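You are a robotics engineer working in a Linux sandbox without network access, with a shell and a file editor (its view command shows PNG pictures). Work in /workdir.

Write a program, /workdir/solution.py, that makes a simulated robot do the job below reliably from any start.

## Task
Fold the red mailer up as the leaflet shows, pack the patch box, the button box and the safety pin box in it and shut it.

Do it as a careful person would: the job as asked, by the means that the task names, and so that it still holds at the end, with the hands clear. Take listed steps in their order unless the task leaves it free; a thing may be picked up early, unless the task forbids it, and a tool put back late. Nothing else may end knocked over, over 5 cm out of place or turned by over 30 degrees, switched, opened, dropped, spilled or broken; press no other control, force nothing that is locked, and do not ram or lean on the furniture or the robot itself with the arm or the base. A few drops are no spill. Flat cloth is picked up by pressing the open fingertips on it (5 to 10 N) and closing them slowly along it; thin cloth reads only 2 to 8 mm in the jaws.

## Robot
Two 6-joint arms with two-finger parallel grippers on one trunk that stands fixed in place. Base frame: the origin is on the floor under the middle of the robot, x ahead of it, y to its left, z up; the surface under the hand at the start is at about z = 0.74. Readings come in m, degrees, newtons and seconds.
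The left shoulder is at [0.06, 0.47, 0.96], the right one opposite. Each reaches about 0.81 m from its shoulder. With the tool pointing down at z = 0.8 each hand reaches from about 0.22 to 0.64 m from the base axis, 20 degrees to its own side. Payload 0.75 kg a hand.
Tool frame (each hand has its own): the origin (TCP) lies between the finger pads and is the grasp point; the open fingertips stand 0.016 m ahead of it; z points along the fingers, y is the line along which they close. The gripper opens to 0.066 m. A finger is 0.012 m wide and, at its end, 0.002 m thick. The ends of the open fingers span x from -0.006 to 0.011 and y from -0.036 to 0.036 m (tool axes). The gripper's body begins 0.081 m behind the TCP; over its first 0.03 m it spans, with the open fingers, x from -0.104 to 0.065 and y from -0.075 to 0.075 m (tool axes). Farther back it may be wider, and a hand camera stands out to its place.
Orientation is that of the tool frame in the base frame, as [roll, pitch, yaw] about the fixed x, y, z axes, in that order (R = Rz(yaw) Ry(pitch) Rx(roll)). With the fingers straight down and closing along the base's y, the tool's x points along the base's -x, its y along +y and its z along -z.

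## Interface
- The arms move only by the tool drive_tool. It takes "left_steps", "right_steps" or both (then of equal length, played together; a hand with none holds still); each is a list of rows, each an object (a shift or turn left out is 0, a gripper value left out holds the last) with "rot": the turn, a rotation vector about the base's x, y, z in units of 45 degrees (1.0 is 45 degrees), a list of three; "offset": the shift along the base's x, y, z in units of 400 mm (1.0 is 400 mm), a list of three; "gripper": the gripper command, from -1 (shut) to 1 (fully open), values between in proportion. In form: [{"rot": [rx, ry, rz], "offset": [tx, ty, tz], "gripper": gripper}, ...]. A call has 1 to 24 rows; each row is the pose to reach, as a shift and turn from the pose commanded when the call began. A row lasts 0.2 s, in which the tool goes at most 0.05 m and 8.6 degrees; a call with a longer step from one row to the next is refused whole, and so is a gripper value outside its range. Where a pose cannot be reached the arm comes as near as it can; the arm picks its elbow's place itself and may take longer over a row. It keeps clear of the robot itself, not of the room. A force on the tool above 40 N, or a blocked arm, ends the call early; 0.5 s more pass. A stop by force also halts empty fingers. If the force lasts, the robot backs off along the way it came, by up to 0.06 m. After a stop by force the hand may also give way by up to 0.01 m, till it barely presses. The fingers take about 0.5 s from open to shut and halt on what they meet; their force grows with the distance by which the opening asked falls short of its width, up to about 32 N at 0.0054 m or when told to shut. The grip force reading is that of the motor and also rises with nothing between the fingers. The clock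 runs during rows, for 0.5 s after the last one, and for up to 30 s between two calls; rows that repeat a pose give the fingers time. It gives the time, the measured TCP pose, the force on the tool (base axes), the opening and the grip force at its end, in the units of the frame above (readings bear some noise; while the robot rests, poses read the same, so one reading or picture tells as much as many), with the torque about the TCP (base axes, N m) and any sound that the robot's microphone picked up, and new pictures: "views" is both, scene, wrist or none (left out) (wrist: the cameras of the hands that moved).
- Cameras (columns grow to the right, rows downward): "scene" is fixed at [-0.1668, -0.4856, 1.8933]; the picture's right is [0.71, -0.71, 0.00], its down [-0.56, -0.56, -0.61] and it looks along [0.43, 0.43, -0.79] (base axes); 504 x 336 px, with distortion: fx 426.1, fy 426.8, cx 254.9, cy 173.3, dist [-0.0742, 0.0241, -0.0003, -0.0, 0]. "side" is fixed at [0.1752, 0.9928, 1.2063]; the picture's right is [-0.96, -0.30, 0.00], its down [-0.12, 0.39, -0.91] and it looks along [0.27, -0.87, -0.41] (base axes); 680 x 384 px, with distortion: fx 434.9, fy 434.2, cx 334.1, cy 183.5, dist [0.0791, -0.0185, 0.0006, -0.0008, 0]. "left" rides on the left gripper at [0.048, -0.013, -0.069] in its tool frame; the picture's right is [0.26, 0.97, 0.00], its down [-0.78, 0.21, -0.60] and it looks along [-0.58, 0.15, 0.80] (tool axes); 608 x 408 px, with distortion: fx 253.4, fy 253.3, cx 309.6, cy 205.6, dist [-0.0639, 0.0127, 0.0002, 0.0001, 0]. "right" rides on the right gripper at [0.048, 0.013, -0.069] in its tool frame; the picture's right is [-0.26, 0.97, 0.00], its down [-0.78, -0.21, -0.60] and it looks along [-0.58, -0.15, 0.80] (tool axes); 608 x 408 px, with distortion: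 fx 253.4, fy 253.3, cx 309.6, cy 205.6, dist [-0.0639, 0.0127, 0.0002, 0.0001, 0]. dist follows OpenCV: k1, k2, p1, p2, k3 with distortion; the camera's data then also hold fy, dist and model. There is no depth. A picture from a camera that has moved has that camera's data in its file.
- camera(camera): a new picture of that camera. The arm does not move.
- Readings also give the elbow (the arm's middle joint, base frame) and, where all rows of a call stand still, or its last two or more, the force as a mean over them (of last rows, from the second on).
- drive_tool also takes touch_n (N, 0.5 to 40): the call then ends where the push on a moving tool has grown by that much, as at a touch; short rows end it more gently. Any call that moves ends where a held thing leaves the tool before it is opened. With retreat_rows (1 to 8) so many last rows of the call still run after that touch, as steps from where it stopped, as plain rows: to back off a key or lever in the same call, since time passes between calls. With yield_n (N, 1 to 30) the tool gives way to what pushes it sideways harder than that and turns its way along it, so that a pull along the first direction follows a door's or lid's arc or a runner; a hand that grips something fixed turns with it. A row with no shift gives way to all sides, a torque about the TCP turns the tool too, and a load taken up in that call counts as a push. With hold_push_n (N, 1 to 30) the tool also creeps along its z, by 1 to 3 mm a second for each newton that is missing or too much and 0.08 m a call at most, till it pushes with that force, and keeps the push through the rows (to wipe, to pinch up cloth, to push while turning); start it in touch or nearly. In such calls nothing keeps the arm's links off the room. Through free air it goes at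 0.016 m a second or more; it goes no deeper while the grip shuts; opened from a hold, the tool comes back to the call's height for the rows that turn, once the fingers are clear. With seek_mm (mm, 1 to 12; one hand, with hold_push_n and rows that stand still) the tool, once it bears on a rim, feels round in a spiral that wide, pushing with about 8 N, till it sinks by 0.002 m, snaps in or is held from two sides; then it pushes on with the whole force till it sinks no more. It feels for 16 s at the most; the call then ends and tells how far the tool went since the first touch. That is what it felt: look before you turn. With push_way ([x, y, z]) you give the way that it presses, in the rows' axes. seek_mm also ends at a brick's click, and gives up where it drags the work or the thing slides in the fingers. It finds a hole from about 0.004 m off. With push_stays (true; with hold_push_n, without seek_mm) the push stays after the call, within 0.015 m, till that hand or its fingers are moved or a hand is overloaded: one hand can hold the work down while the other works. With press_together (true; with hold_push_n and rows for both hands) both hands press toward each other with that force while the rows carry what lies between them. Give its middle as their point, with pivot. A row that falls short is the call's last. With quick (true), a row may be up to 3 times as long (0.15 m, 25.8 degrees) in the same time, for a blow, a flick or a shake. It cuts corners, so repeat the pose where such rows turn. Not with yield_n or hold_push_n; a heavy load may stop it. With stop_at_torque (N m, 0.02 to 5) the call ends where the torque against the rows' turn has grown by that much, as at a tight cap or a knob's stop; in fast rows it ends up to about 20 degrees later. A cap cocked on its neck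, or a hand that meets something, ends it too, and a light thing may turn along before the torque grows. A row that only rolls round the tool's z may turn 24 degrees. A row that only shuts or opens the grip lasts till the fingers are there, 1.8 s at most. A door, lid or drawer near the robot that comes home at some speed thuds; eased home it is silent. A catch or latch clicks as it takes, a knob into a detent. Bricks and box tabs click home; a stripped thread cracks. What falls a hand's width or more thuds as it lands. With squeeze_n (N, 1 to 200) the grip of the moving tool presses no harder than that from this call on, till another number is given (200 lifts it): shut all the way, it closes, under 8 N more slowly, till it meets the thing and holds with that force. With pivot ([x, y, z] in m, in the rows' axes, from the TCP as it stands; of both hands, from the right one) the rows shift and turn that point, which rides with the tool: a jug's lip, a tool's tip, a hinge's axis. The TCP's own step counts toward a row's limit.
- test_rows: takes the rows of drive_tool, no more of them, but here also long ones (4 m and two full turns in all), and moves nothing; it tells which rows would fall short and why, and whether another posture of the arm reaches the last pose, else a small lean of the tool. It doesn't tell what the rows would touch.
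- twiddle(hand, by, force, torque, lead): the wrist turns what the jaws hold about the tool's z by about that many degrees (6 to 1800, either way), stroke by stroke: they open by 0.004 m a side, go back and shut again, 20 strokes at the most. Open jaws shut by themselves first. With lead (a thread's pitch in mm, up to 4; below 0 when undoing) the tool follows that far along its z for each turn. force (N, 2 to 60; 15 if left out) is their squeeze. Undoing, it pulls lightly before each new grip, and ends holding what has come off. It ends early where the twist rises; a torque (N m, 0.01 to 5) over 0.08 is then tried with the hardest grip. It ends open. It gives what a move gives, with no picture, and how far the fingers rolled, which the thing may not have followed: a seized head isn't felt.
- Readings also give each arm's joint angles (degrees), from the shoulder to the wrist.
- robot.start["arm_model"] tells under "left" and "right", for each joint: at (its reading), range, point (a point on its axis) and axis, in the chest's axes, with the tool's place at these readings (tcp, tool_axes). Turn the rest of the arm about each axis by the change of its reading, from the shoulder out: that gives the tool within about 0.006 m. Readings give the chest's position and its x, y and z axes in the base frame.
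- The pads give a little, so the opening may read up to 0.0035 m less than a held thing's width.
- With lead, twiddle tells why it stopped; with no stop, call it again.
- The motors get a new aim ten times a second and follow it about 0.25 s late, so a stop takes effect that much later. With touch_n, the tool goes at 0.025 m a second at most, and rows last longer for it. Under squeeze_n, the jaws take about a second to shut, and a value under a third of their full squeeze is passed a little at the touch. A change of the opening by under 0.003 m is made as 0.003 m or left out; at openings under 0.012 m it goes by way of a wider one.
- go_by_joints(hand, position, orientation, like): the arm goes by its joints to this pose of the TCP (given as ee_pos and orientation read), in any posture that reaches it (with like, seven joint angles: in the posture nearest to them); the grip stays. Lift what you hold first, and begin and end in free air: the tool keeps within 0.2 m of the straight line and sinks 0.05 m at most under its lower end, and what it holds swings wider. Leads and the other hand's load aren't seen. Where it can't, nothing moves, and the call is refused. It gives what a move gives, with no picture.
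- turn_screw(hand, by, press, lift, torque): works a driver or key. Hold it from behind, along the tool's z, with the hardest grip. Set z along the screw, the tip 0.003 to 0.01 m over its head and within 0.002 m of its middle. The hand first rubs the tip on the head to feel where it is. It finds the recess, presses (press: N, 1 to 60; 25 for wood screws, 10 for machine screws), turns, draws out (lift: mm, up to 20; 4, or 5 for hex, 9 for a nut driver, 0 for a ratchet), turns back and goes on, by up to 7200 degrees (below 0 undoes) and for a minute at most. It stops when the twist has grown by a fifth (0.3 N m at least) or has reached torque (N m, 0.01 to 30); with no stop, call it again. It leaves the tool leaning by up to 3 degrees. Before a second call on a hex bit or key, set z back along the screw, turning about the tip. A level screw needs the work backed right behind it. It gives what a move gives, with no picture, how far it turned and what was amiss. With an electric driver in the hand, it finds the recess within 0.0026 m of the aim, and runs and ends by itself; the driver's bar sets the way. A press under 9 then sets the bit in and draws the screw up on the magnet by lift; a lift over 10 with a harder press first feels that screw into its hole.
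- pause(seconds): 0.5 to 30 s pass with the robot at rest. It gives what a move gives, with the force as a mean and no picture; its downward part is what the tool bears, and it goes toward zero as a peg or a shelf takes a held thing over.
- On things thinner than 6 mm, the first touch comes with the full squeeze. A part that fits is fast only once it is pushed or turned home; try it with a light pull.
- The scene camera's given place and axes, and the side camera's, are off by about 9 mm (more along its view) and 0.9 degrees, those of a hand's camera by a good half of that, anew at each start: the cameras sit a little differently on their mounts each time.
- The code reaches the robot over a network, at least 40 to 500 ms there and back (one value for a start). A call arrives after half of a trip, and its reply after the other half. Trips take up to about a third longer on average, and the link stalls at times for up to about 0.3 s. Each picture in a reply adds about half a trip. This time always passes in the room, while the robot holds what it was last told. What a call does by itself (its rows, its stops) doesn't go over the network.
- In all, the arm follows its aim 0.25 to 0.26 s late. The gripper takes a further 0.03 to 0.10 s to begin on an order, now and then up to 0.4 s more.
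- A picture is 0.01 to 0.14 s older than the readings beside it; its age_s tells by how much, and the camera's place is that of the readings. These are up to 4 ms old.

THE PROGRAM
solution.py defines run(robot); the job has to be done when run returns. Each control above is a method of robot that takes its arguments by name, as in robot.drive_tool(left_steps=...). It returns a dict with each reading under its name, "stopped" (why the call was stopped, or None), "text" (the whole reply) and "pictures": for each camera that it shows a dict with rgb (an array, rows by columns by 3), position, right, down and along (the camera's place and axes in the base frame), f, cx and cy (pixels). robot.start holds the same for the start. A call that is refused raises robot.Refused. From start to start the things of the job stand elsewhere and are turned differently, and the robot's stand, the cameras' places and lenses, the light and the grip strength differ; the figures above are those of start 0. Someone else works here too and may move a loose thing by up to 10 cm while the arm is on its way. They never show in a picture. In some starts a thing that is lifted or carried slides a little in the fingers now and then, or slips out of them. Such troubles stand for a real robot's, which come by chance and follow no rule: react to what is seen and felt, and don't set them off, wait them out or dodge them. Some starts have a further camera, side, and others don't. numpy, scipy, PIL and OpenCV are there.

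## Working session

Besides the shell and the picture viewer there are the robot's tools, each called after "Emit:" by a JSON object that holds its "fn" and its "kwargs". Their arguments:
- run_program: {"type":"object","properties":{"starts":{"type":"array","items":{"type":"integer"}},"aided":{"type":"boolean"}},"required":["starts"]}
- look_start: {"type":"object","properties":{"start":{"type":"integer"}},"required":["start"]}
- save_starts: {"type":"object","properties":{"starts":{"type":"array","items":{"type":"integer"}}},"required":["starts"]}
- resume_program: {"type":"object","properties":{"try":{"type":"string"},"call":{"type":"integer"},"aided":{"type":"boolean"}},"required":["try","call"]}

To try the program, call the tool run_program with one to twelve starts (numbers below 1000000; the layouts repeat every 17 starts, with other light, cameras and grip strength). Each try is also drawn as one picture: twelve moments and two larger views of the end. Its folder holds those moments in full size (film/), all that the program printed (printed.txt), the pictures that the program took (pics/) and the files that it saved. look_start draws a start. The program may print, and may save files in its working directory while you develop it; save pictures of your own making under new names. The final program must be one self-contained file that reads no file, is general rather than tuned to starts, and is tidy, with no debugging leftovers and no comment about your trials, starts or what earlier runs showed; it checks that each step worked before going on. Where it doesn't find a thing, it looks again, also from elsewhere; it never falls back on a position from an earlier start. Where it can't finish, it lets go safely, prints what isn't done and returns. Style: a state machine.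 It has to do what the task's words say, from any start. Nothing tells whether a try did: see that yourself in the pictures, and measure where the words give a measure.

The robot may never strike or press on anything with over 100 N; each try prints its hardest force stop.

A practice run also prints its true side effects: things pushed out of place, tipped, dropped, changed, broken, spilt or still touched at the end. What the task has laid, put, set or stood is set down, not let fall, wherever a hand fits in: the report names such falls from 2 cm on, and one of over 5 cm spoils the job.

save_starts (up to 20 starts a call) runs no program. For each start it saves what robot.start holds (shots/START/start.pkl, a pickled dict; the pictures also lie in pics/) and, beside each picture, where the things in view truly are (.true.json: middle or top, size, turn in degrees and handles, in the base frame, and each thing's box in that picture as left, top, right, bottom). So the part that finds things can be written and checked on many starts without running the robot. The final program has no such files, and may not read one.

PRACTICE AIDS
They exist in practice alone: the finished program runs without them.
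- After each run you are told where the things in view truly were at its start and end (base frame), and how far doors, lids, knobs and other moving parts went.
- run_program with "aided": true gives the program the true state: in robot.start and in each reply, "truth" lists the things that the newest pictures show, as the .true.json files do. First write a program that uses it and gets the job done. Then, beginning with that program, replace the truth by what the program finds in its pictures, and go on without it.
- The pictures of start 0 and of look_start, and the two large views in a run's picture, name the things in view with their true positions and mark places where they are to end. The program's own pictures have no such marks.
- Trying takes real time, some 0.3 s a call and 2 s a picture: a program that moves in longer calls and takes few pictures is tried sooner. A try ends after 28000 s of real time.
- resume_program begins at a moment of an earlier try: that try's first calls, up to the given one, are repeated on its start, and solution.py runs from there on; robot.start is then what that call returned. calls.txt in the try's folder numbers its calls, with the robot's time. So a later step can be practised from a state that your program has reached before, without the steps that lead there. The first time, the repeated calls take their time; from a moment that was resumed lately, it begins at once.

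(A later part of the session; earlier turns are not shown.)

```bash
cd /workdir; sed -n 1,250p src/e_folds.py
```

```text
CENTROID, GYRATION = A([55, 0, 3]), 185


class Folds(Bench):
    """The steps that fold the mailer. Each tells whether it has worked."""

    def plan_drag(self, goal):
        """The spot from which the blank, trailing behind the fingers, turns most nearly as it should.

        Gives that spot and by how much the hand has to turn farther than the blank."""
        plans, R = [], aim(-90, 0)
        for spot in (A([x, 106, 3]) for x in (-94, -30, 30, 94, 185)):
            poses = [place.pose(spot + EZ * up, R) for place in (self.place, goal) for up in (90, 0)]
            if self.left.reaches(poses) and poses[0][0][0] > 0.28:
                way, lever = self.place.local(goal.at(spot)) - spot, spot - CENTROID
                trailing = math.degrees(np.cross(lever, way)[2] / (lever @ lever + GYRATION ** 2))
                plans.append((spot, wrap(goal.yaw - self.place.yaw) - trailing))
        if not plans:
            raise Trouble('the blank is out of reach')
        spot, missing = min(plans, key=lambda plan: abs(plan[1]))
        return spot, np.clip(0.7 * missing, -10, 10)

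    def drag(self, goal):
        """Slides the flat blank toward the goal under two fingertips."""
        arm, R, press = self.left, aim(-90, 0), -EZ * 13
        spot, extra = self.plan_drag(goal)

        def at(up, push=(0, 0, 0)):
            return spot + EZ * up, R, 60, push

        self.jump(arm, at(95))
        self.go(arm, at(95))
        self.survey(arm)
        self.go(arm, at(9))
        self.rig.settle(arm)
        self.go(arm, at(0), at(0, press), step=0.005)
        start, axes, grip, _ = self.place.pose(*at(0))
        way, turn = goal.at(spot) - start, wrap(goal.yaw - self.place.yaw) + extra
        way, push = 1.08 * way + 0.002 * unit(way), press + 10 * unit(way)
        self.rig.move(arm, (start, axes, grip, push), (start + way, rz(turn) @ axes, grip, push), step=0.01, turn=2)
        for _ in range(2):
            p, turned = arm.tip()
            lag, twist = (start + way - p) * [1, 1, 0], rotv(rz(turn) @ axes @ turned.T) * EZ
            self.rig.move(arm, (arm.goal[0] + 0.8 * lag, rotm(0.8 * twist) @ arm.goal[1], grip, push), step=0.005, turn=2)
        end = start + way, rz(turn) @ axes, grip
        self.rig.move(arm, end, (end[0] + EZ * 0.01, *end[1:]), (end[0] + EZ * 0.1, *end[1:]))
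        self.place = goal
        self.go(arm, ((-30, 0, 170), aim(-goal.yaw, 0), 66))
        self.survey(arm)

    def lever(self, arm, panel, edge, out, roll, lean, dip, angle, press, squeeze, wait):
        """Bends a flat panel up by its edge: one finger stands on the panel while the other squeezes the edge."""
        n = A([cosd(out), sind(out), 0])
        R, z = rot(n, lean) @ aim(out + 180, self.vary(dip, dip - 0.6, dip + 0.6), roll), 2.05 + 4.9 * sind(abs(lean))

        def at(gap, up=0, bend=0, force=0, grip=66):
            push = -EZ * force - n * 3 * (grip < 66)
            return carried(panel, {panel: bend}, A([*edge, z + up]) + n * (gap - 33), R, grip, push)

        self.go(arm, at(3, 70))
        self.survey(arm)
        self.go(arm, at(3, 20), at(3, 5), step=0.015)
        self.rig.settle(arm)
        self.go(arm, at(3), at(3, force=press), step=0.005)
        self.go(arm, *[at(0.5, force=press, grip=48)] * 4, squeeze_n=squeeze)
        if self.pinches(arm, 51.5, 65):
            self.go(arm, *(at(0.5, 0, angle * share, press, 48) for share in (1 / 3, 2 / 3, 1)), turn=3)
            self.rig.wait(wait)
            worked, half = self.pinches(arm, 51.5, 65), angle / 2
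            self.go(arm, at(0.5, 0, half, press / 2, 48))
        else:
            worked, half = False, 0
        self.go(arm, at(3, 0, half, 2), at(3, 4, half), at(3, 30, half))
        self.go(arm, at(3, 70), squeeze_n=200)
        return worked

    def lift_wing(self):
        """Bends the lid's left wing up, so that it can serve as a handle."""
        if self.angles['back'] > 20:
            return True
        self.hold(self.right, on_flat_wall)
        self.jump(self.left, ((190, 120, 110), aim(-90, 0, -90)))
        if not self.lever(self.left, 'lw', (200, 151), 90, -90, -22, 2.2, 38, 13, 10, 3):
            return False
        self.angles['lw'] = 17
        return True

    def fold_back_wall(self):
        """Takes the lid by its wing and carries it far over, till the back wall stays upright."""
        arm, now = self.left, self.angles
        self.hold(self.right, on_flat_wall)

        def wing(back, bend, grip=0, off=0, out=0, lid=0):
            return carried('lw', dict(back=back, lid=lid, lw=bend), (195, 122 + out, 1.5 + off), aim(-90, 90, -90), grip)

        def scoop(y, z):
            return lower_at(A([195, y, z]), aim(-90, 60, -90), 66)

        way_out = [((-10, 200, 200), aim(-100, 70, -90), 30), ((-120, 130, 200), aim(-110, 50, -90), 30)]
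        if now['back'] < 20:
            self.go(arm, ((-20, 60, 130), aim(-90, 0, -90), 66))
            self.jump(arm, scoop(175, 90), flip=True)
            self.go(arm, scoop(165, 20))
            self.rig.settle(arm)
            self.go(arm, scoop(160, 5), scoop(135, 5), step=0.01)
            self.go(arm, wing(0, 35, 50, 22), wing(0, 35, 12, 3), wing(0, 35), step=0.005)
        else:
            self.jump(arm, way_out[1], flip=True)
            self.go(arm, way_out[0], *(wing(now['back'], 0, grip, out=out, lid=now['lid'])
                                       for grip, out in ((50, 60), (50, 0), (0, 0), (0, 0))))
        if not self.pinches(arm, 1, 9):
            self.back_off(arm)
            return False
        backs = [a for a in (15, 28, 40, 55, 70, 83, 95, 108, 120, 130, 140, 150, 157, 163) if a > now['back']]
        bends = np.interp(backs, (15, 95, 160), (35, 5, -24))
        self.go(arm, *map(wing, backs, bends), step=0.015)
        self.rig.wait(18)
        self.go(arm, wing(140, -14), wing(120, -5), wing(105, 0), wing(93, 0), step=0.015)
        self.go(arm, wing(93, 0, 40), wing(93, 0, 40, out=60))
        now.update(back=85, lid=5, lw=0, lbe=-8, rbe=-8)
        self.go(arm, *way_out)
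        self.jump(arm, FRONT_VIEW)
        self.survey(arm, back=(85, 70, 100, 55), lid=(5, 5, 5, 5))
        return now['back'] > 77

    def lift_front_edge(self):
        """Bends the front wall up by its notch, till a finger fits under it."""
        if self.angles['front'] > 20:
            return True
        self.hold(self.right, on_flat_wall)
        if not self.lever(self.left, 'front', (-123.5, 0), 180, 90, 0, 2.5, 34, 12, 12, 7):
            return False
        self.angles['front'] = 14
        return True

    def fold_front_wall(self):
        """Scoops the front wall up and pushes it far over, till it stays upright."""
        arm, y = self.left, -25
        self.hold(self.right, on_flat_wall)

        def low(x, z, tilt, grip=66):
            return lower_at(A([x, y, z]), aim(0, tilt, 90), grip)

        def pinch(front, grip=0, off=0):
            return carried('front', dict(front=front), (-114, y, 1.5 + off), aim(0, 90, 90), grip)

        def push(front, tilt):
            x, _, z = on('front', (-116, y, -0.5), dict(front=front))
            return low(x, z, tilt, 30)

        if self.angles['front'] < 35:
            self.go(arm, low(-135, 70, 30), low(-142, 25, 50))
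            self.rig.settle(arm)
            self.go(arm, low(-138, 5, 52), low(-116, 5, 52), step=0.008)
            self.go(arm, pinch(36, 50, 23), pinch(42, 12, 4), pinch(45), step=0.005)
            if not self.pinches(arm, 1, 12):
                self.back_off(arm)
                return False
            self.go(arm, pinch(58), pinch(72), pinch(85), step=0.008)
        else:
            self.go(arm, low(-125, 110, 25, 30), push(self.angles['front'] - 25, 25), push(85, 25), step=0.015)
        self.go(arm, push(100, 25), push(120, 35), push(140, 35), push(160, 32), step=0.008)
        self.rig.wait(16)
        self.go(arm, push(140, 35), push(115, 35), push(95, 35), push(80, 35), low(-85, 100, 30, 30), step=0.012)
        self.angles.update(front=87, lfe=-11, rfe=-11)
        self.go(arm, (*FRONT_VIEW, 36))
        self.survey(arm, front=(87, 72, 102, 55, 14))
        return self.angles['front'] > 77

    def shift_tray(self):
        """Takes the mailer by its front wall to the middle, where both hands reach its sides."""
        arm, R = self.left, aim(0, 0, 90)
        self.hands_off()
        self.rest(self.right)

        def at(z, grip=0):
            return (-61, 35, z), R, grip

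        self.jump(arm, FRONT_VIEW)
        self.go(arm, at(110, 36), at(55, 36), at(55), at(55), at(59))
        if self.pinches(arm, 1, 6):
            turned = Place(MIDDLE.x, 0.9 * self.place.y + 0.1 * MIDDLE.y, 0.15 * self.place.yaw)
            way = self.place.toward(turned, 0.5), turned, turned.toward(MIDDLE, 0.5, 1), MIDDLE
            self.rig.move(arm, *(place.pose(*at(59)) for place in way), step=0.012, turn=3)
            self.place = MIDDLE
        self.go(arm, at(55), at(55, 30), at(130, 30), ((-80, 200, 150), R, 30))
        self.stand_by(arm)
        self.survey(arm)
        return self.place.near(MIDDLE, 0.015, 5)

    def fold_ear(self, arm, wall):
        """Sweeps an ear in with the shut fingers and on beyond square, till it stays in."""
        s, k, ear = arm.s, 1 if wall == 'back' else -1, arm.side[0] + wall[0] + 'e'
        self.hold(self.other(arm), on_base)
        stand = min(self.angles[wall], 88)

        def at(a):
            azimuth = np.interp(a, (0, 90, 155), (-92, -88, -80) if k > 0 else (-87, -88, -96))
            point = on(ear, (k * 73, s * (95 + np.interp(a, (30, 100), (47, 36))), -3), {ear: a, wall: stand})
            early = np.interp(a, (25, 55, 85), (1, 0.3, 0))
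            return point + EZ * 5 * early, aim(s * azimuth, 56 - 6 * early, s * 32 * early * (k > 0))

        first = min(self.angles[ear], 85) - 20
        self.jump(arm, behind(70, *at(first)))
        self.go(arm, behind(70, *at(first)), at(first))
        self.go(arm, *(at(a) for a in (0, 25, 55, 85, 115, 140, 157) if a > first), step=0.01)
        self.rig.wait(6)
        self.go(arm, at(135), at(110), at(85), at(72), behind(70, *at(72)), step=0.012)
        self.stand_by(arm)
        self.survey(arm, **{ear: (89, 74, 104, 55, 30, 0)})
        return self.angles[ear] > 82

    def lean_lid_back(self, arm):
        """Bends the lid back by a wing, so that it stays out of the side walls' way, and sets the back wall upright."""
        s, now = arm.s, self.angles
        self.hold(self.other(arm), on_base)
        R = rz(-15 * s) @ aim(-90 * s, 90, -90 * s)

        def at(back, lid, grip=0, out=0):
            return carried('lid', dict(back=back, lid=lid), (195, s * (122 + out), 1.5), R, grip)

        back, lid = now['back'], now['lid']
        self.jump(arm, at(back, lid, out=90))
        self.go(arm, at(back, lid, 50, 70), at(back, lid, 50), at(back, lid), at(back, lid))
        if self.pinches(arm, 1, 6):
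            if lid > -8:
                self.go(arm, at(84, -15), at(88, -30), at(92, -45), step=0.008)
                self.rig.wait(4)
            self.go(arm, at(95, -30), at(98, -22), at(90, -15), step=0.01)
            back, lid = 90, -15
        self.go(arm, at(back, lid, 40), at(back, lid, 40, 90))
        self.stand_by(arm)
        self.survey(arm, back=(84, 76, 76), lid=(-13, -13, 3))
        return now['back'] > 68 and now['lid'] < -7

    def right_front_wall(self, arm):
        """Nudges the front wall upright, where folding its ears has tipped it outward."""
        self.hold(self.other(arm), on_base)

        def at(x):
            return A([x, arm.s * 89, 48]), aim(-90 * arm.s, 56)

        self.jump(arm, behind(60, *at(-95)))
        self.go(arm, behind(60, *at(-95)), at(-95))
        self.go(arm, at(-62), at(-80), step=0.007)
        self.go(arm, behind(60, *at(-80)))
        self.stand_by(arm)
        self.survey(arm, front=(87, 77))
        return self.angles['front'] > 81
```

```bash
cd /workdir; sed -n 250,480p src/e_folds.py
```

```text
    def hold_for_wall(self, arm):
        """Has the other hand hold its own side, so that front and back wall are upright and the side wall can pass."""
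        other = self.other(arm)
        if self.rolled(other):
            self.hold(other, round_wall)
        elif other.side not in self.holds:
            for tries_left in (2, 1, 0):
                if abs(self.angles['front'] - UPRIGHT) > 3:
                    self.hold(other, on_front_wall)
                self.hold(other, on_back_ear)
                self.survey(arm, back=(UPRIGHT,), front=(UPRIGHT,))
                if not tries_left or max(abs(self.angles[wall] - UPRIGHT) for wall in ('front', 'back')) < 3:
                    break
                self.let_go(other)
                self.survey(arm, other)

    @staticmethod
    def jaws(s, point, tilt, grip, end):
        """A pose for work on a side wall; end: +1 puts the upper fingertip at the point, -1 the lower one."""
        across = A([0, -s * cosd(tilt), sind(tilt)])
        return point - end * across * grip / 2, rot(EX, -s * tilt) @ rot(EY, -7) @ aim(-90 * s, 0, -90 * s), grip

    def raise_side_wall(self, arm):
        """Tips the tray till a finger fits under a side wall and carries that upright, so that it stays half raised."""
        s, other, (outer, inner) = arm.s, self.other(arm), (arm.side[0] + k for k in 'oi')
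        if self.angles[outer] > 30:
            return True
        self.hands_off()
        self.survey(arm, other)
        self.hold(other, on_front_wall)
        point, R, _, push = on_front_wall(-s, self.angles)[1][-1]

        def tipped(a):
            turn, edge = rot(EX, s * a), A([0, -s * 100, 0])
            return edge + turn @ (point - edge), turn @ R

        def scoop(y, z, tilt):
            return self.jaws(s, A([-25, s * y, z]), tilt, 66, -1)

        def pinch(a, b, grip=0, off=0, reach=52):
            point = on(inner, (-25, s * (178.2 + reach), 1.5 + off), {outer: a, inner: b})
            return self.jaws(s, point, 90 - a - b, grip, 0)

        self.jump(arm, scoop(275, 60, 45))
        self.go(arm, scoop(265, 20, 52), scoop(262, 7, 54))
        self.rig.settle(arm)
        self.go(other, tipped(0), tipped(7), turn=1)
        self.go(arm, scoop(232, 7, 54), step=0.01)
        self.go(other, tipped(0), (point, R, 0, push), turn=1)
        self.go(arm, pinch(12, 20, 50, 23), pinch(16, 20, 12, 4), pinch(18, 20), pinch(18, 20), step=0.006)
        if not self.pinches(arm, 1, 9):
            self.back_off(arm)
            return False
        self.go(arm, pinch(30, 20), pinch(45, 20), pinch(60, 17), pinch(75, 15), pinch(90, 13), step=0.012)
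        self.rig.wait(3)
        worked = self.pinches(arm, 1, 9)
        self.go(arm, pinch(70, 10), pinch(50, 8), pinch(50, 8, 30), pinch(50, 8, 30, reach=95), step=0.015)
        self.let_go(other)
        self.survey(arm, other, **{outer: (48, 30, 0), inner: (8, 5, 0)})
        return worked

    def roll_side_wall(self, arm):
        """Sweeps the inner wall over the ears and down, squeezes the double wall and slides its tabs to their slots."""
        s, (outer, top, inner) = arm.s, (arm.side[0] + k for k in 'oti')
        self.hold_for_wall(arm)

        def sweep(a, curl, tilt):
            reach = np.interp(curl, (92, 145), (52, 59))
            point = on(inner, (-25, s * (178.2 + reach), -0.5), {outer: a, top: curl / 2, inner: curl / 2})
            gap = np.interp(curl, (120, 160), (103.5, 101)) - s * point[1]
            return self.jaws(s, point, tilt, 66 if curl < 100 else min(66, gap / cosd(tilt)), 1)

        def astride(y, z, grip):
            return self.jaws(s, A([-25, s * y, z]), 0, grip, 0)

        lean, curl = self.angles[outer], self.angles[top] + self.angles[inner]
        if self.rolled(arm):
            self.jump(arm, astride(92, 120, 40))
            self.go(arm, astride(92, 120, 40), astride(92, 21, 40))
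        else:
            if curl < 40:
                stages = (lean - 8, curl, 58), (70, 25, 52), (86, 50, 40), (90, 70, 27), (90, 92, 17)
            else:
                stages = (lean - 5, curl - 20, 58), (70, curl - 5, 37), (90, min(curl, 99), 17)
            self.jump(arm, behind(40, *sweep(*stages[0])))
            self.go(arm, behind(40, *sweep(*stages[0])))
            self.go(arm, *(sweep(*stage) for stage in (*stages, (90, 120, 14), (90, 145, 9), (90, 160, 3))), step=0.008)
            self.go(arm, astride(92, 18, 14))
        for squeeze in (5, 8, 11):
            self.go(arm, *[astride(95, 21, 0)] * 3, squeeze_n=200)
            if not self.pinches(arm, 6, 12):
                break
            self.go(arm, *[astride(95, 21, 0)] * 3, squeeze_n=squeeze)
            if arm.squeeze > squeeze + 7:
                self.go(arm, *[astride(95, 21, 12)] * 3, *[astride(95, 21, 0)] * 7)
            self.go(arm, (*astride(95, 14, 0), -EZ * (squeeze - 5)), step=0.003)
            if arm.clicks:
                break
            self.go(arm, *[astride(95, 14, 13)] * 2, astride(95, 21, 13))
        self.go(arm, *[astride(95, 16, 24)] * 2, astride(92, 16, 40), astride(92, 120, 40), squeeze_n=200)
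        self.survey(arm, **{outer: (90, 50, 50), top: (80, 45, 20), inner: (100, 62, 45)})
        return self.rolled(arm)

    def rolled(self, arm):
        outer, top, inner = (self.angles[arm.side[0] + k] for k in 'oti')
        return arm.clicks > 0 or outer > 75 and top + inner > 155

    def lock_side_wall(self, arm):
        """Presses on top of the rolled wall; its tabs must have been heard to click home."""
        s = arm.s
        self.hold_for_wall(arm)

        def at(z, force=0):
            return (-25, s * 93, z), aim(0, 0, -90 * s), 0, -EZ * force

        self.jump(arm, at(120))
        for force in (22, 25):
            self.go(arm, at(120), at(84))
            self.rig.settle(arm)
            self.go(arm, at(76), at(75, force), step=0.004)
            self.go(arm, at(76), at(120), step=0.012)
            if arm.clicks:
                break
        self.stand_by(arm)
        self.survey(arm)
        if arm.clicks:
            self.angles.update({arm.side[0] + k: 90 for k in 'oti'})
        return arm.clicks > 0

    def work_tuck(self, arm, crease, bent, eased):
        """Takes the tuck flap by its end, bends this crease that far and lets go where it will about stay."""
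        s, angle = arm.s, self.angles[crease]

        def at(a, grip=0, out=0):
            return carried('tuck', self.angles | {crease: a}, (283, s * (64 + out), 1.5), aim(-90 * s, 90, 90 * s), grip)

        self.stand_by(arm)
        self.jump(arm, at(angle, out=110))
        self.go(arm, at(angle, 50, 60), at(angle, 50), at(angle), at(angle))
        if self.pinches(arm, 1, 6):
            self.go(arm, *map(at, np.linspace(angle, bent, 7)[1:]), turn=8)
            self.rig.wait(2)
            self.go(arm, at((bent + eased) / 2), at(eased), turn=8)
            angle = eased
        self.go(arm, at(angle, 16), at(angle, 16, 90))
        self.stand_by(arm)
        self.survey(arm, **{crease: (eased, eased - 15, eased + 15, (eased + self.angles[crease]) / 2, self.angles[crease])})

    def fold_tuck(self, arm):
        """Bends the tuck flap till it stays well turned in."""
        if self.angles['tuck'] < 45:
            self.hold(self.other(arm), round_front)
            self.work_tuck(arm, 'tuck', 112, 60)
        return self.angles['tuck'] > 45

    def tuck_outside(self):
        return self.angles['lid'] > 35 and self.angles['tuck'] < 80

    def lift_lid(self, arm):
        """Opens a lid again whose tuck flap has come down outside the front wall."""
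        if self.tuck_outside():
            self.hold(self.other(arm), on_wall)
            self.work_tuck(arm, 'lid', -25, 8)
        return not self.tuck_outside()

    def fold_wing(self, arm):
        """Rolls a wing of the lid over with one finger and squeezes it against the other, till it stays square."""
        s, wing, now = arm.s, arm.side[0] + 'w', self.angles
        if now[wing] > 80:
            return True
        self.let_go(arm)
        self.hold(self.other(arm), round_front)
        self.survey(arm)
        R, lid, give = rz(-15 * s) @ aim(-90 * s, 90, -90 * s), now['lid'], np.interp(now[wing], (10, 60), (1, 0.2))

        def at(a, forward=0, margin=66, out=0):
            height = 42 * sind(a) + (1.5 if a > 90 else -4) * abs(cosd(a))
            grip = min(66, height + 1.5 + margin) if a > 90 else 66
            point = 200, s * (87.2 + 42 * cosd(a) + 1.5 * sind(a) + out), 1.5 + height - grip / 2
            return carried('lid', dict(back=now['back'], lid=lid + give * forward), point, R, grip)

        first = min(now[wing], 85) - 25
        self.jump(arm, at(first, out=90))
        self.go(arm, at(first, out=50), at(first))
        self.go(arm, *(at(*stage) for stage in ((10, 8), (35, 16), (65, 16), (95, 14), (120, 12, 8), (142, 10, 2),
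                                                (160, 10, 0)) if stage[0] > first), step=0.01)
        self.rig.wait(2)
        self.go(arm, at(135, 10, 6), at(110, 10, 10), at(85, 10), at(70, 10), at(70, 10, out=90), step=0.012)
        self.stand_by(arm)
        self.survey(arm, **{wing: (90, 75, 105, 50, 0)})
        return now[wing] > 80

    def shut_lid(self, arm):
        """Brings the lid down with one finger on it and one on the tuck flap, which so goes in behind the front wall."""
        s, now, other = arm.s, self.angles, self.other(arm)
        self.hands_off()
        self.survey(arm, other)
        self.hold(other, on_wall)

        def astride(lid, tuck, down, back, grip=None, tilt=0, push=(0, 0, 0)):
            angles = dict(back=90, lid=lid, tuck=tuck)
            flap, top = on('tuck', (247 + down, s * 20, -1), angles), on('lid', (247 - back, s * 20, -1), angles)
            if grip is None:
                grip, tilt = np.linalg.norm(top - flap), math.degrees(math.atan2(top[2] - flap[2], top[0] - flap[0]))
            half = A([cosd(tilt), 0, sind(tilt)]) * grip / 2
            return flap + half if down else top - half, rot(EY, -tilt) @ aim(-90 * s, 22), grip, push

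        lean = now['back'] + now['lid'] - 90
        path = [astride(lid, 90, 0, 38, 66, tilt, -EZ * force)
                for lid, tilt, force in ((74, 14, 3), (84, 5, 3), (92, 0, 4)) if lid > min(lean - 5, 80)]
        if lean < 60:
            path[:0] = [astride(max(lid, min(lean, 54)), tuck, down, back, push=(ahead, 0, -3))
                        for lid, tuck, down, back, ahead in ((30, 95, 40, 24, 1), (42, 112, 40, 34, 2),
                                                             (52, 120, 40, 40, 3), (58, 118, 38, 40, 3),
                                                             (65, 114, 34, 40, 3), (72, 110, 29, 40, 3))]
            path[:0] = [astride(lean, now['tuck'], 38, 0, 66)] + [astride(15, 78, 38, 0, 60, 0, -EZ * 2)] * int(lean < 12)
        self.go(arm, ((20, s * 190, 270), aim(-90 * s, 35), 66), (path[0][0] + EZ * 30, *path[0][1:3]))
        self.go(arm, *path, step=0.007)
        self.rig.wait(8)
        point, R, grip, _ = astride(88, 90, 0, 38, 66)
        self.go(arm, (point, R, grip), (point + EZ * 15, R, grip), step=0.008)
        self.go(arm, (point + EZ * 110, R, grip))
        now.update(back=90, lid=90, tuck=90, lw=90, rw=90)
        self.stand_by(arm)
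        self.let_go(other)
        self.survey(arm, other, lid=(90, 80, 65, 55, 35), tuck=(90, 95, 110, 55, 65))
        return now['lid'] > 86
```

```bash
cd /workdir; cat src/f_boxes.py
```

```text
STATIONS = [Place(*v) for v in ((0.44, 0.165, 29), (0.43, 0.17, 30), (0.43, 0.18, 33))]
SEARCH = ((0.42, -0.06), (0.45, -0.25), (0.3, -0.2), (0.36, 0.06))
ASIDE = A([0.5, -0.27, TABLE])
GAP, FINGERS = (0.004, 0.0095), (-0.015, 0.013)
ROW = {'patch box': 1, 'button box': -1}
PACKING = aim(0, 10, 180)
ROW_END = 80
ROOM = A([[-51, -83], [60, 83]])


class Boxes(Bench):
    """The steps that move the three boxes, which the right hand carries."""

    def __init__(self, robot):
        super().__init__(robot)
        self.cartons = make_cartons()
        self.station, self.parked, self.carried, self.trail = None, set(), None, []

    def clear(self, poses, gap=0.01, angles=None, place=None):
        """Whether the open hand stays this far off the mailer in these poses."""
        P = np.vstack([p + HAND_POINTS @ R.T for p, R, *_ in poses])
        return gap_to_mailer(P, place or self.place, angles or self.angles) > gap

    def look_over(self, target, swing):
        """Pictures of this part of the table from the right hand and the fixed camera."""
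        pose = self.gaze(self.right, target, swing, 8, 0, 0.3)
        if pose is None or not self.clear([pose]):
            return []
        self.rig.jump(self.right, pose)
        views = self.rig.look(self.right, self.scene)
        self.free |= bare_table(views[0])
        return views

    def look_for(self, box):
        """Searches for a box, first where it was last seen."""
        targets = ([] if box.centre is None else [box.centre]) + [A([x, y, TABLE]) for x, y in SEARCH]
        for swing, target in itertools.product((40, -30), targets):
            self.rest(self.right)
            if box.find(self.look_over(target, swing)):
                return
        raise Trouble(f'the {box.name} cannot be found')

    def find_boxes(self):
        views = [view for x, y in SEARCH[:3] for view in self.look_over(A([x, y, TABLE]), 40)]
        for box in self.cartons:
            if not box.find(views):
                self.look_for(box)
            self.free |= box.covers(CELLS, (0.012, 0.012))
        self.free = cv2.morphologyEx(self.free.astype('uint8'), cv2.MORPH_CLOSE, np.ones((3, 3))) > 0
        self.station = self.choose_station()
        x, bare = GRID[:, 0, 0], self.free[:, abs(GRID[0, :, 1] + 0.08) < 0.2].mean(1) > 0.95
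        self.left.far = self.right.far = np.clip(x[(x > 0.58) & ~bare].min(initial=1) - 0.006, 0.61, 0.67)
        return True

    def choose_station(self):
        """Where the front and back walls are folded: the first place at which the blank's far half has room."""
        room = clearance(self.free)

        def margin(place):
            P = RIM @ place.R.T + place.t
            return min(cells(room, P[P[:, 0] > 0.45]).min(), 0.018)

        return max(STATIONS, key=margin)

    def packing_grasp(self, box, gap=0.0, angles=None, place=None):
        """Axes with which the hand can take a box and carry it into the mailer, or None."""
        place = place or self.place
        goal = place.at(0, 0, 100), place.R @ PACKING
        for azimuth in sorted((wrap(box.yaw), wrap(box.yaw + 180)), key=lambda a: abs(a + 40)):
            R = aim(azimuth, 10, 180)
            poses = [(box.centre + EZ * up, R) for up in (-0.003, 0.04)]
            if abs(azimuth) < 165 and self.right.reaches(poses + [goal]) and self.clear(poses, gap, angles, place):
                return R
        return None

    def spots(self, box):
        """The box in all places that keep out of the folding's way and from which it can be packed, the best first."""
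        X, Y, _ = np.moveaxis(MIDDLE.local(CELLS), -1, 0)
        taken = ~self.free | ((abs(X) < 72) & (Y > -300)) | under_mailer(self.station.local(CELLS) / 1000, margin=0.015)
        room, found = clearance(~taken), []
        for x, y, yaw in itertools.product(np.arange(0.24, 0.61, 0.01), np.arange(-0.37, -0.15, 0.008), (0, -90)):
            spot = box.moved(A([x, y, TABLE + box.size[2] / 2]), yaw)
            spare = cells(room, spot.footprint()).min()
            if spare > 0.007 and self.packing_grasp(spot, 0.015, TRAY, MIDDLE) is not None:
                found.append((math.hypot(*(spot.centre - ASIDE)[:2]) - 3 * min(spare, 0.02), spot))
        return [spot for _, spot in sorted(found, key=lambda pair: pair[0])]

    def plan_parking(self, waiting):
        """The place for the first of these boxes that leaves room for the rest, or None."""
        def apart(spots, other):
            return [(spot, P) for spot, P in spots if not other.covers(P, GAP).any()]

        def first(choices):
            return next((spot for spot, _ in choices[0]
                         if len(choices) == 1 or first([apart(spots, spot) for spots in choices[1:]])), None)

        choices = [[(spot, spot.footprint(GAP)) for spot in self.spots(box)] for box in waiting]
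        for i, other in itertools.product(range(len(waiting)), self.cartons):
            if other not in waiting[:i + 1]:
                choices[i] = apart(choices[i], other)
        return first(choices)

    def hover(self, arm, box, choose):
        """Brings the open hand over a box and makes sure of its place; choose() gives the hand's axes."""
        sure = False
        for _ in range(5):
            R, thought = choose(), box.centre
            if R is None:
                return None
            self.rig.jump(arm, (thought + EZ * 0.07, R))
            self.rig.move(arm, (thought + EZ * 0.04, R, OPEN))
            views = self.rig.look(arm)
            seen = box.fit(views, box.centre, box.yaw) or box.find(views)
            if not (seen or sure):
                self.rest(arm)
                self.look_for(box)
            near = np.linalg.norm(box.centre - thought) < 0.012
            if near and (seen or sure):
                return choose()
            sure = near
        return None

    def pick(self, box, R):
        """Takes the box by its long sides and lifts it a little."""
        arm, at = self.right, box.centre - EZ * 0.003
        self.rig.move(arm, (at + EZ * 0.018, R, box.size[1] + 0.014))
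        self.rig.settle(arm)
        self.rig.move(arm, (at, R, None), step=0.006, touch_n=16)
        self.rig.move(arm, *[(at, R, 0)] * 3, squeeze_n=10)
        if not self.has(box):
            self.back_off(arm)
            return False
        self.carried, self.trail, box.on_card = box, [], False
        self.carry((at + EZ * 0.028, R), step=0.012)
        return True

    def carry(self, *poses, **options):
        """Takes the carried box through these poses and remembers the way back."""
        for p, R, *_ in poses:
            self.trail.append(self.right.goal)
            self.rig.move(self.right, (p, R, 0), carrying=True, **options)

    def put_back(self):
        """Returns a box that is still in the hand to where it was picked up."""
        box, self.carried = self.carried, None
        if box and self.has(box):
            self.rig.move(self.right, *((*pose, 0) for pose in self.trail[::-1]), step=0.012)
            self.back_off(self.right)

    def has(self, box):
        return self.pinches(self.right, box.size[1] * 1000 - 5, box.size[1] * 1000 + 3)

    def set_down(self, box, centre, R, spare):
        """Lowers the carried box to this place and opens the fingers by the spare width."""
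        arm = self.right
        p, axes = arm.tip()
        yaw = math.degrees(math.atan2(axes[1, 1], axes[0, 1])) - 90
        if box.fit(self.rig.look(arm), p + EZ * 0.003, yaw, held=True):
            centre = centre - R[:, 0] * (axes[:, 0] @ (box.centre - p - EZ * 0.003)) * [1, 1, 0]
        if not self.has(box):
            raise Stopped(arm, f'the {box.name} has slipped out')
        at = centre - EZ * 0.0035
        self.carry((A([*at[:2], p[2]]), R), (at + EZ * 0.018, R), step=0.02)
        self.rig.settle(arm)
        self.carry((at, R), step=0.005)
        self.carried = None
        self.rig.move(arm, *[(at, R, box.size[1] + spare)] * 2, squeeze_n=200)
        self.rig.move(arm, (at + EZ * 0.02, R, None), (A([*at[:2], max(p[2], TABLE + 0.05)]), R, None), step=0.015)
        box.centre, box.yaw, box.pitch = centre, math.degrees(math.atan2(R[1, 1], R[0, 1])) - 90, 0

    def slide(self, arm, box, R, move, offset=(0, 0, 0), height=0.05):
        """Presses on top of a box with the fingertips and slides it; the fingers go farther, since they slip."""
        start = box.centre + offset + EZ * (box.size[2] / 2 + 0.0049 * abs(R[2, 0]))
        end = start + 1.3 * move + 0.004 * unit(move)
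        self.rig.move(arm, (start + EZ * height, R, 0.016), (start + EZ * 0.006, R, None))
        self.rig.settle(arm)
        self.rig.move(arm, (start, R, None), (start, R, None, -EZ * 8), (end, R, None, -EZ * 8), (end, R, None),
                      (end + EZ * 0.01, R, None), step=0.005)
        self.rig.move(arm, (end + EZ * height, R, OPEN))
        box.centre = box.centre + move

    def has_room(self, box, margin=(0, 0)):
        """Whether a box, grown by this margin, keeps off the other boxes."""
        P = box.footprint(margin)
        return not any(other.covers(P).any() for other in self.cartons if other.name != box.name)

    def plan_slide(self, arm, box, grasp):
        """The hand's axes and the move for sliding a box: the shortest one after which grasp(box) finds a way to
        take it, or else the one that brings it nearest to where the boxes are set aside."""
        def track(move):
            return [box.moved(box.centre + move * share, box.yaw) for share in (0.3, 0.7, 1, 1.3)]

        def gain(move):
            return np.linalg.norm(box.centre - ASIDE) - np.linalg.norm(box.centre + move - ASIDE)

        moves = [rz(way) @ EX * length for length in (0.03, 0.06, 0.09, 0.13) for way in range(0, 360, 30)]
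        enough = (move for move in moves if all(grasp(spot) is not None for spot in track(move)[1:]))
        for move in itertools.chain(enough, sorted((m for m in moves if gain(m) > 0.02), key=gain, reverse=True)):
            P = np.vstack([spot.footprint() for spot in track(move)]) * [1, 1, 0] + EZ * (TABLE + CARD / 2)
            if (cells(self.free, P).mean() < 0.9 or gap_to_mailer(P, self.place, self.angles) < 0
                    or not all(map(self.has_room, track(move)))):
                continue
            for tilt, swing, roll in itertools.product((15, 30, 45), (180, 135, 225, 90, 270), (0, 180)):
                R = aim(math.degrees(math.atan2(move[1], move[0])) + swing, tilt, roll)
                poses = [(box.centre + shift, R) for shift in (EZ * 0.07, EZ * 0.01, EZ * 0.01 + 1.3 * move)]
                if arm.reaches(poses) and self.clear(poses, 0.004):
                    return R, move
        return None, None

    def bring_in_reach(self, arm, box, grasp):
        """Has this hand slide a box to where the right one can take it, if it can."""
        if self.plan_slide(arm, box, grasp)[0] is None:
            return False
        if arm is self.left:
            self.rest(self.right)
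        if self.hover(arm, box, lambda: self.plan_slide(arm, box, grasp)[0]) is not None:
            self.slide(arm, box, *self.plan_slide(arm, box, grasp))
        if arm is self.left:
            self.rest(arm)
        return True

    def fetch(self, box, grasp, *helpers):
        """Picks a box up with the axes grasp(box), after sliding it to a better place if need be; gives those axes."""
        for _ in range(6):
            R = self.hover(self.right, box, lambda: grasp(box))
            if R is not None:
                return R if self.pick(box, R) else None
            if grasp(box) is None and not any(self.bring_in_reach(arm, box, grasp) for arm in (self.right, *helpers)):
                break
        raise Trouble(f'the {box.name} is out of reach')

    def park(self, box):
        """Sets a box aside, out of the way of the folding."""
        arm, waiting = self.right, [box] + [b for b in self.cartons if b is not box and b.name not in self.parked]
        spot = self.plan_parking(waiting)
        if spot is None:
            raise Trouble('there is no room to set the boxes aside')

        def ways(lying):
            """The axes with which the hand can take the box as it lies, and those with which it can set it down."""
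            for tilt, start, end in itertools.product((10, -10, 22, -22, -32), (lying.yaw, lying.yaw + 180),
                                                      (spot.yaw, spot.yaw + 180)):
                first, last = aim(start, tilt, 180), aim(end, tilt, 180)
                poses = [(lying.centre + EZ * 0.07, first), (lying.centre - EZ * 0.003, first), (spot.centre, last)]
                if abs(wrap(end - start)) < 150 and self.has_room(lying, FINGERS) and arm.reaches(poses):
                    return first, last
            return None, None

        if self.fetch(box, lambda lying: ways(lying)[0], self.left) is None:
            return False
        if not self.has_room(spot, GAP):
            self.put_back()
            return False
        final = ways(box)[1]
        self.carry((spot.centre + EZ * 0.025, final))
        self.set_down(box, spot.centre, final, 0.012)
        self.parked.add(box.name)
        return box.fit(self.rig.look(arm), box.centre, box.yaw)

    def corners(self, box):
        """The least and the greatest X and Y of a box in the mailer's frame."""
        P = self.place.local(box.footprint())[:, :2]
        return P.min(0), P.max(0)

    def look_inside(self, *boxes):
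        """Measures the mailer and boxes that have been put into it."""
        y = np.clip(self.place.local(boxes[0].centre)[1] / 2, -25, 20)
        self.go(self.right, ((-5, y, 110), PACKING, 66))
        self.survey(self.right, self.left)
        views = self.rig.look(self.right)
        return all([box.fit(views, box.centre, box.yaw) or box.find(views, CARD) for box in boxes])

    def pack(self, box):
        """Carries a box round the lid's wing and sets it down in the mailer, as far to its side as the fingers allow."""
        arm = self.right
        self.hands_off()
        if box.name not in self.parked and self.look_inside(box) and self.packed(box):
            return True
        if box.name in ROW:
            y = 18 if ROW[box.name] > 0 else -27
        else:
            y = (self.corners(self.cartons[0])[0][1] + self.corners(self.cartons[1])[1][1]) / 2
        self.jump(arm, ((-20, -260, 120), PACKING))
        self.go(arm, ((self.place.local(box.centre)[0], -265, 90), PACKING, 66))
        if self.fetch(box, self.packing_grasp) is None:
            return False
        self.parked.discard(box.name)
        way = (self.place.local(box.centre)[0], -250, 35), (-5, -240, 35), (-5, -150, 100), (0, y, 100)
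        self.carry(*(self.place.pose(point, PACKING) for point in way))
        self.set_down(box, self.place.at(3, y, 11), self.place.R @ PACKING, 0.012 if box.name in ROW else 0.004)
        box.on_card = True
        return self.look_inside(box) and self.packed(box)

    def packed(self, box):
        return np.all(abs(self.place.local(box.centre)[:2]) < (55, 88))

    def shove(self, box, side, way):
        """Pushes a packed box by so many millimetres toward its side, with the back of the shut fingers."""
        arm, (x, y, _) = self.right, self.place.local(box.centre)
        touch = y - side * (box.size[1] * 500 + 6)

        def at(beyond, z):
            return (x + 2, touch + side * beyond, z), rz(4 * side) @ PACKING, 0

        self.hold(self.left, on_wall)
        self.go(arm, at(-10, 100), at(-10, 30))
        self.go(arm, at(-10, 9), at(way - 1.5, 9), step=0.006)
        lag = side * (at(way, 9)[0][1] - self.place.local(arm.tip()[0])[1])
        self.go(arm, at(way - 1.5 + max(lag, 0), 9), step=0.003)
        self.go(arm, at(way - 10, 12), at(way - 10, 100))
        box.centre, box.yaw = self.place.at(x, y + side * way, 11), self.place.yaw

    def stow(self, box):
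        """Pushes a packed box out to its end of the row, which leaves room for the fingers in the middle."""
        side = ROW[box.name]
        for _ in range(4):
            low, high = self.corners(box)
            way = ROW_END - max(side * low[1], side * high[1])
            if way < 2.5:
                return True
            self.shove(box, side, way)
            if not self.look_inside(box):
                break
        return False

    def tidy_row(self):
        """Slides any packed box back that lies where the lid's flaps will come down."""
        for _ in range(6):
            if not self.look_inside(*self.cartons[::-1]):
                return False
            overs = [np.maximum(ROOM[0] - low, 0) - np.maximum(high - ROOM[1], 0)
                     for low, high in map(self.corners, self.cartons)]
            over, box = max(zip(overs, self.cartons), key=lambda pair: abs(pair[0]).max())
            if not over.any():
                self.go(self.right, ((-20, -260, 120), PACKING, 66))
                return True
            side, move = ROW.get(box.name, 0), self.place.R @ [*(over + 3 * np.sign(over)), 0] / 1000
            self.hold(self.left, on_wall)
            self.slide(self.right, box, self.place.R @ aim(30 * side, 18, 180), move,
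                       self.place.R @ A([0, -0.012 * side, 0]), 0.08)
        return False
```

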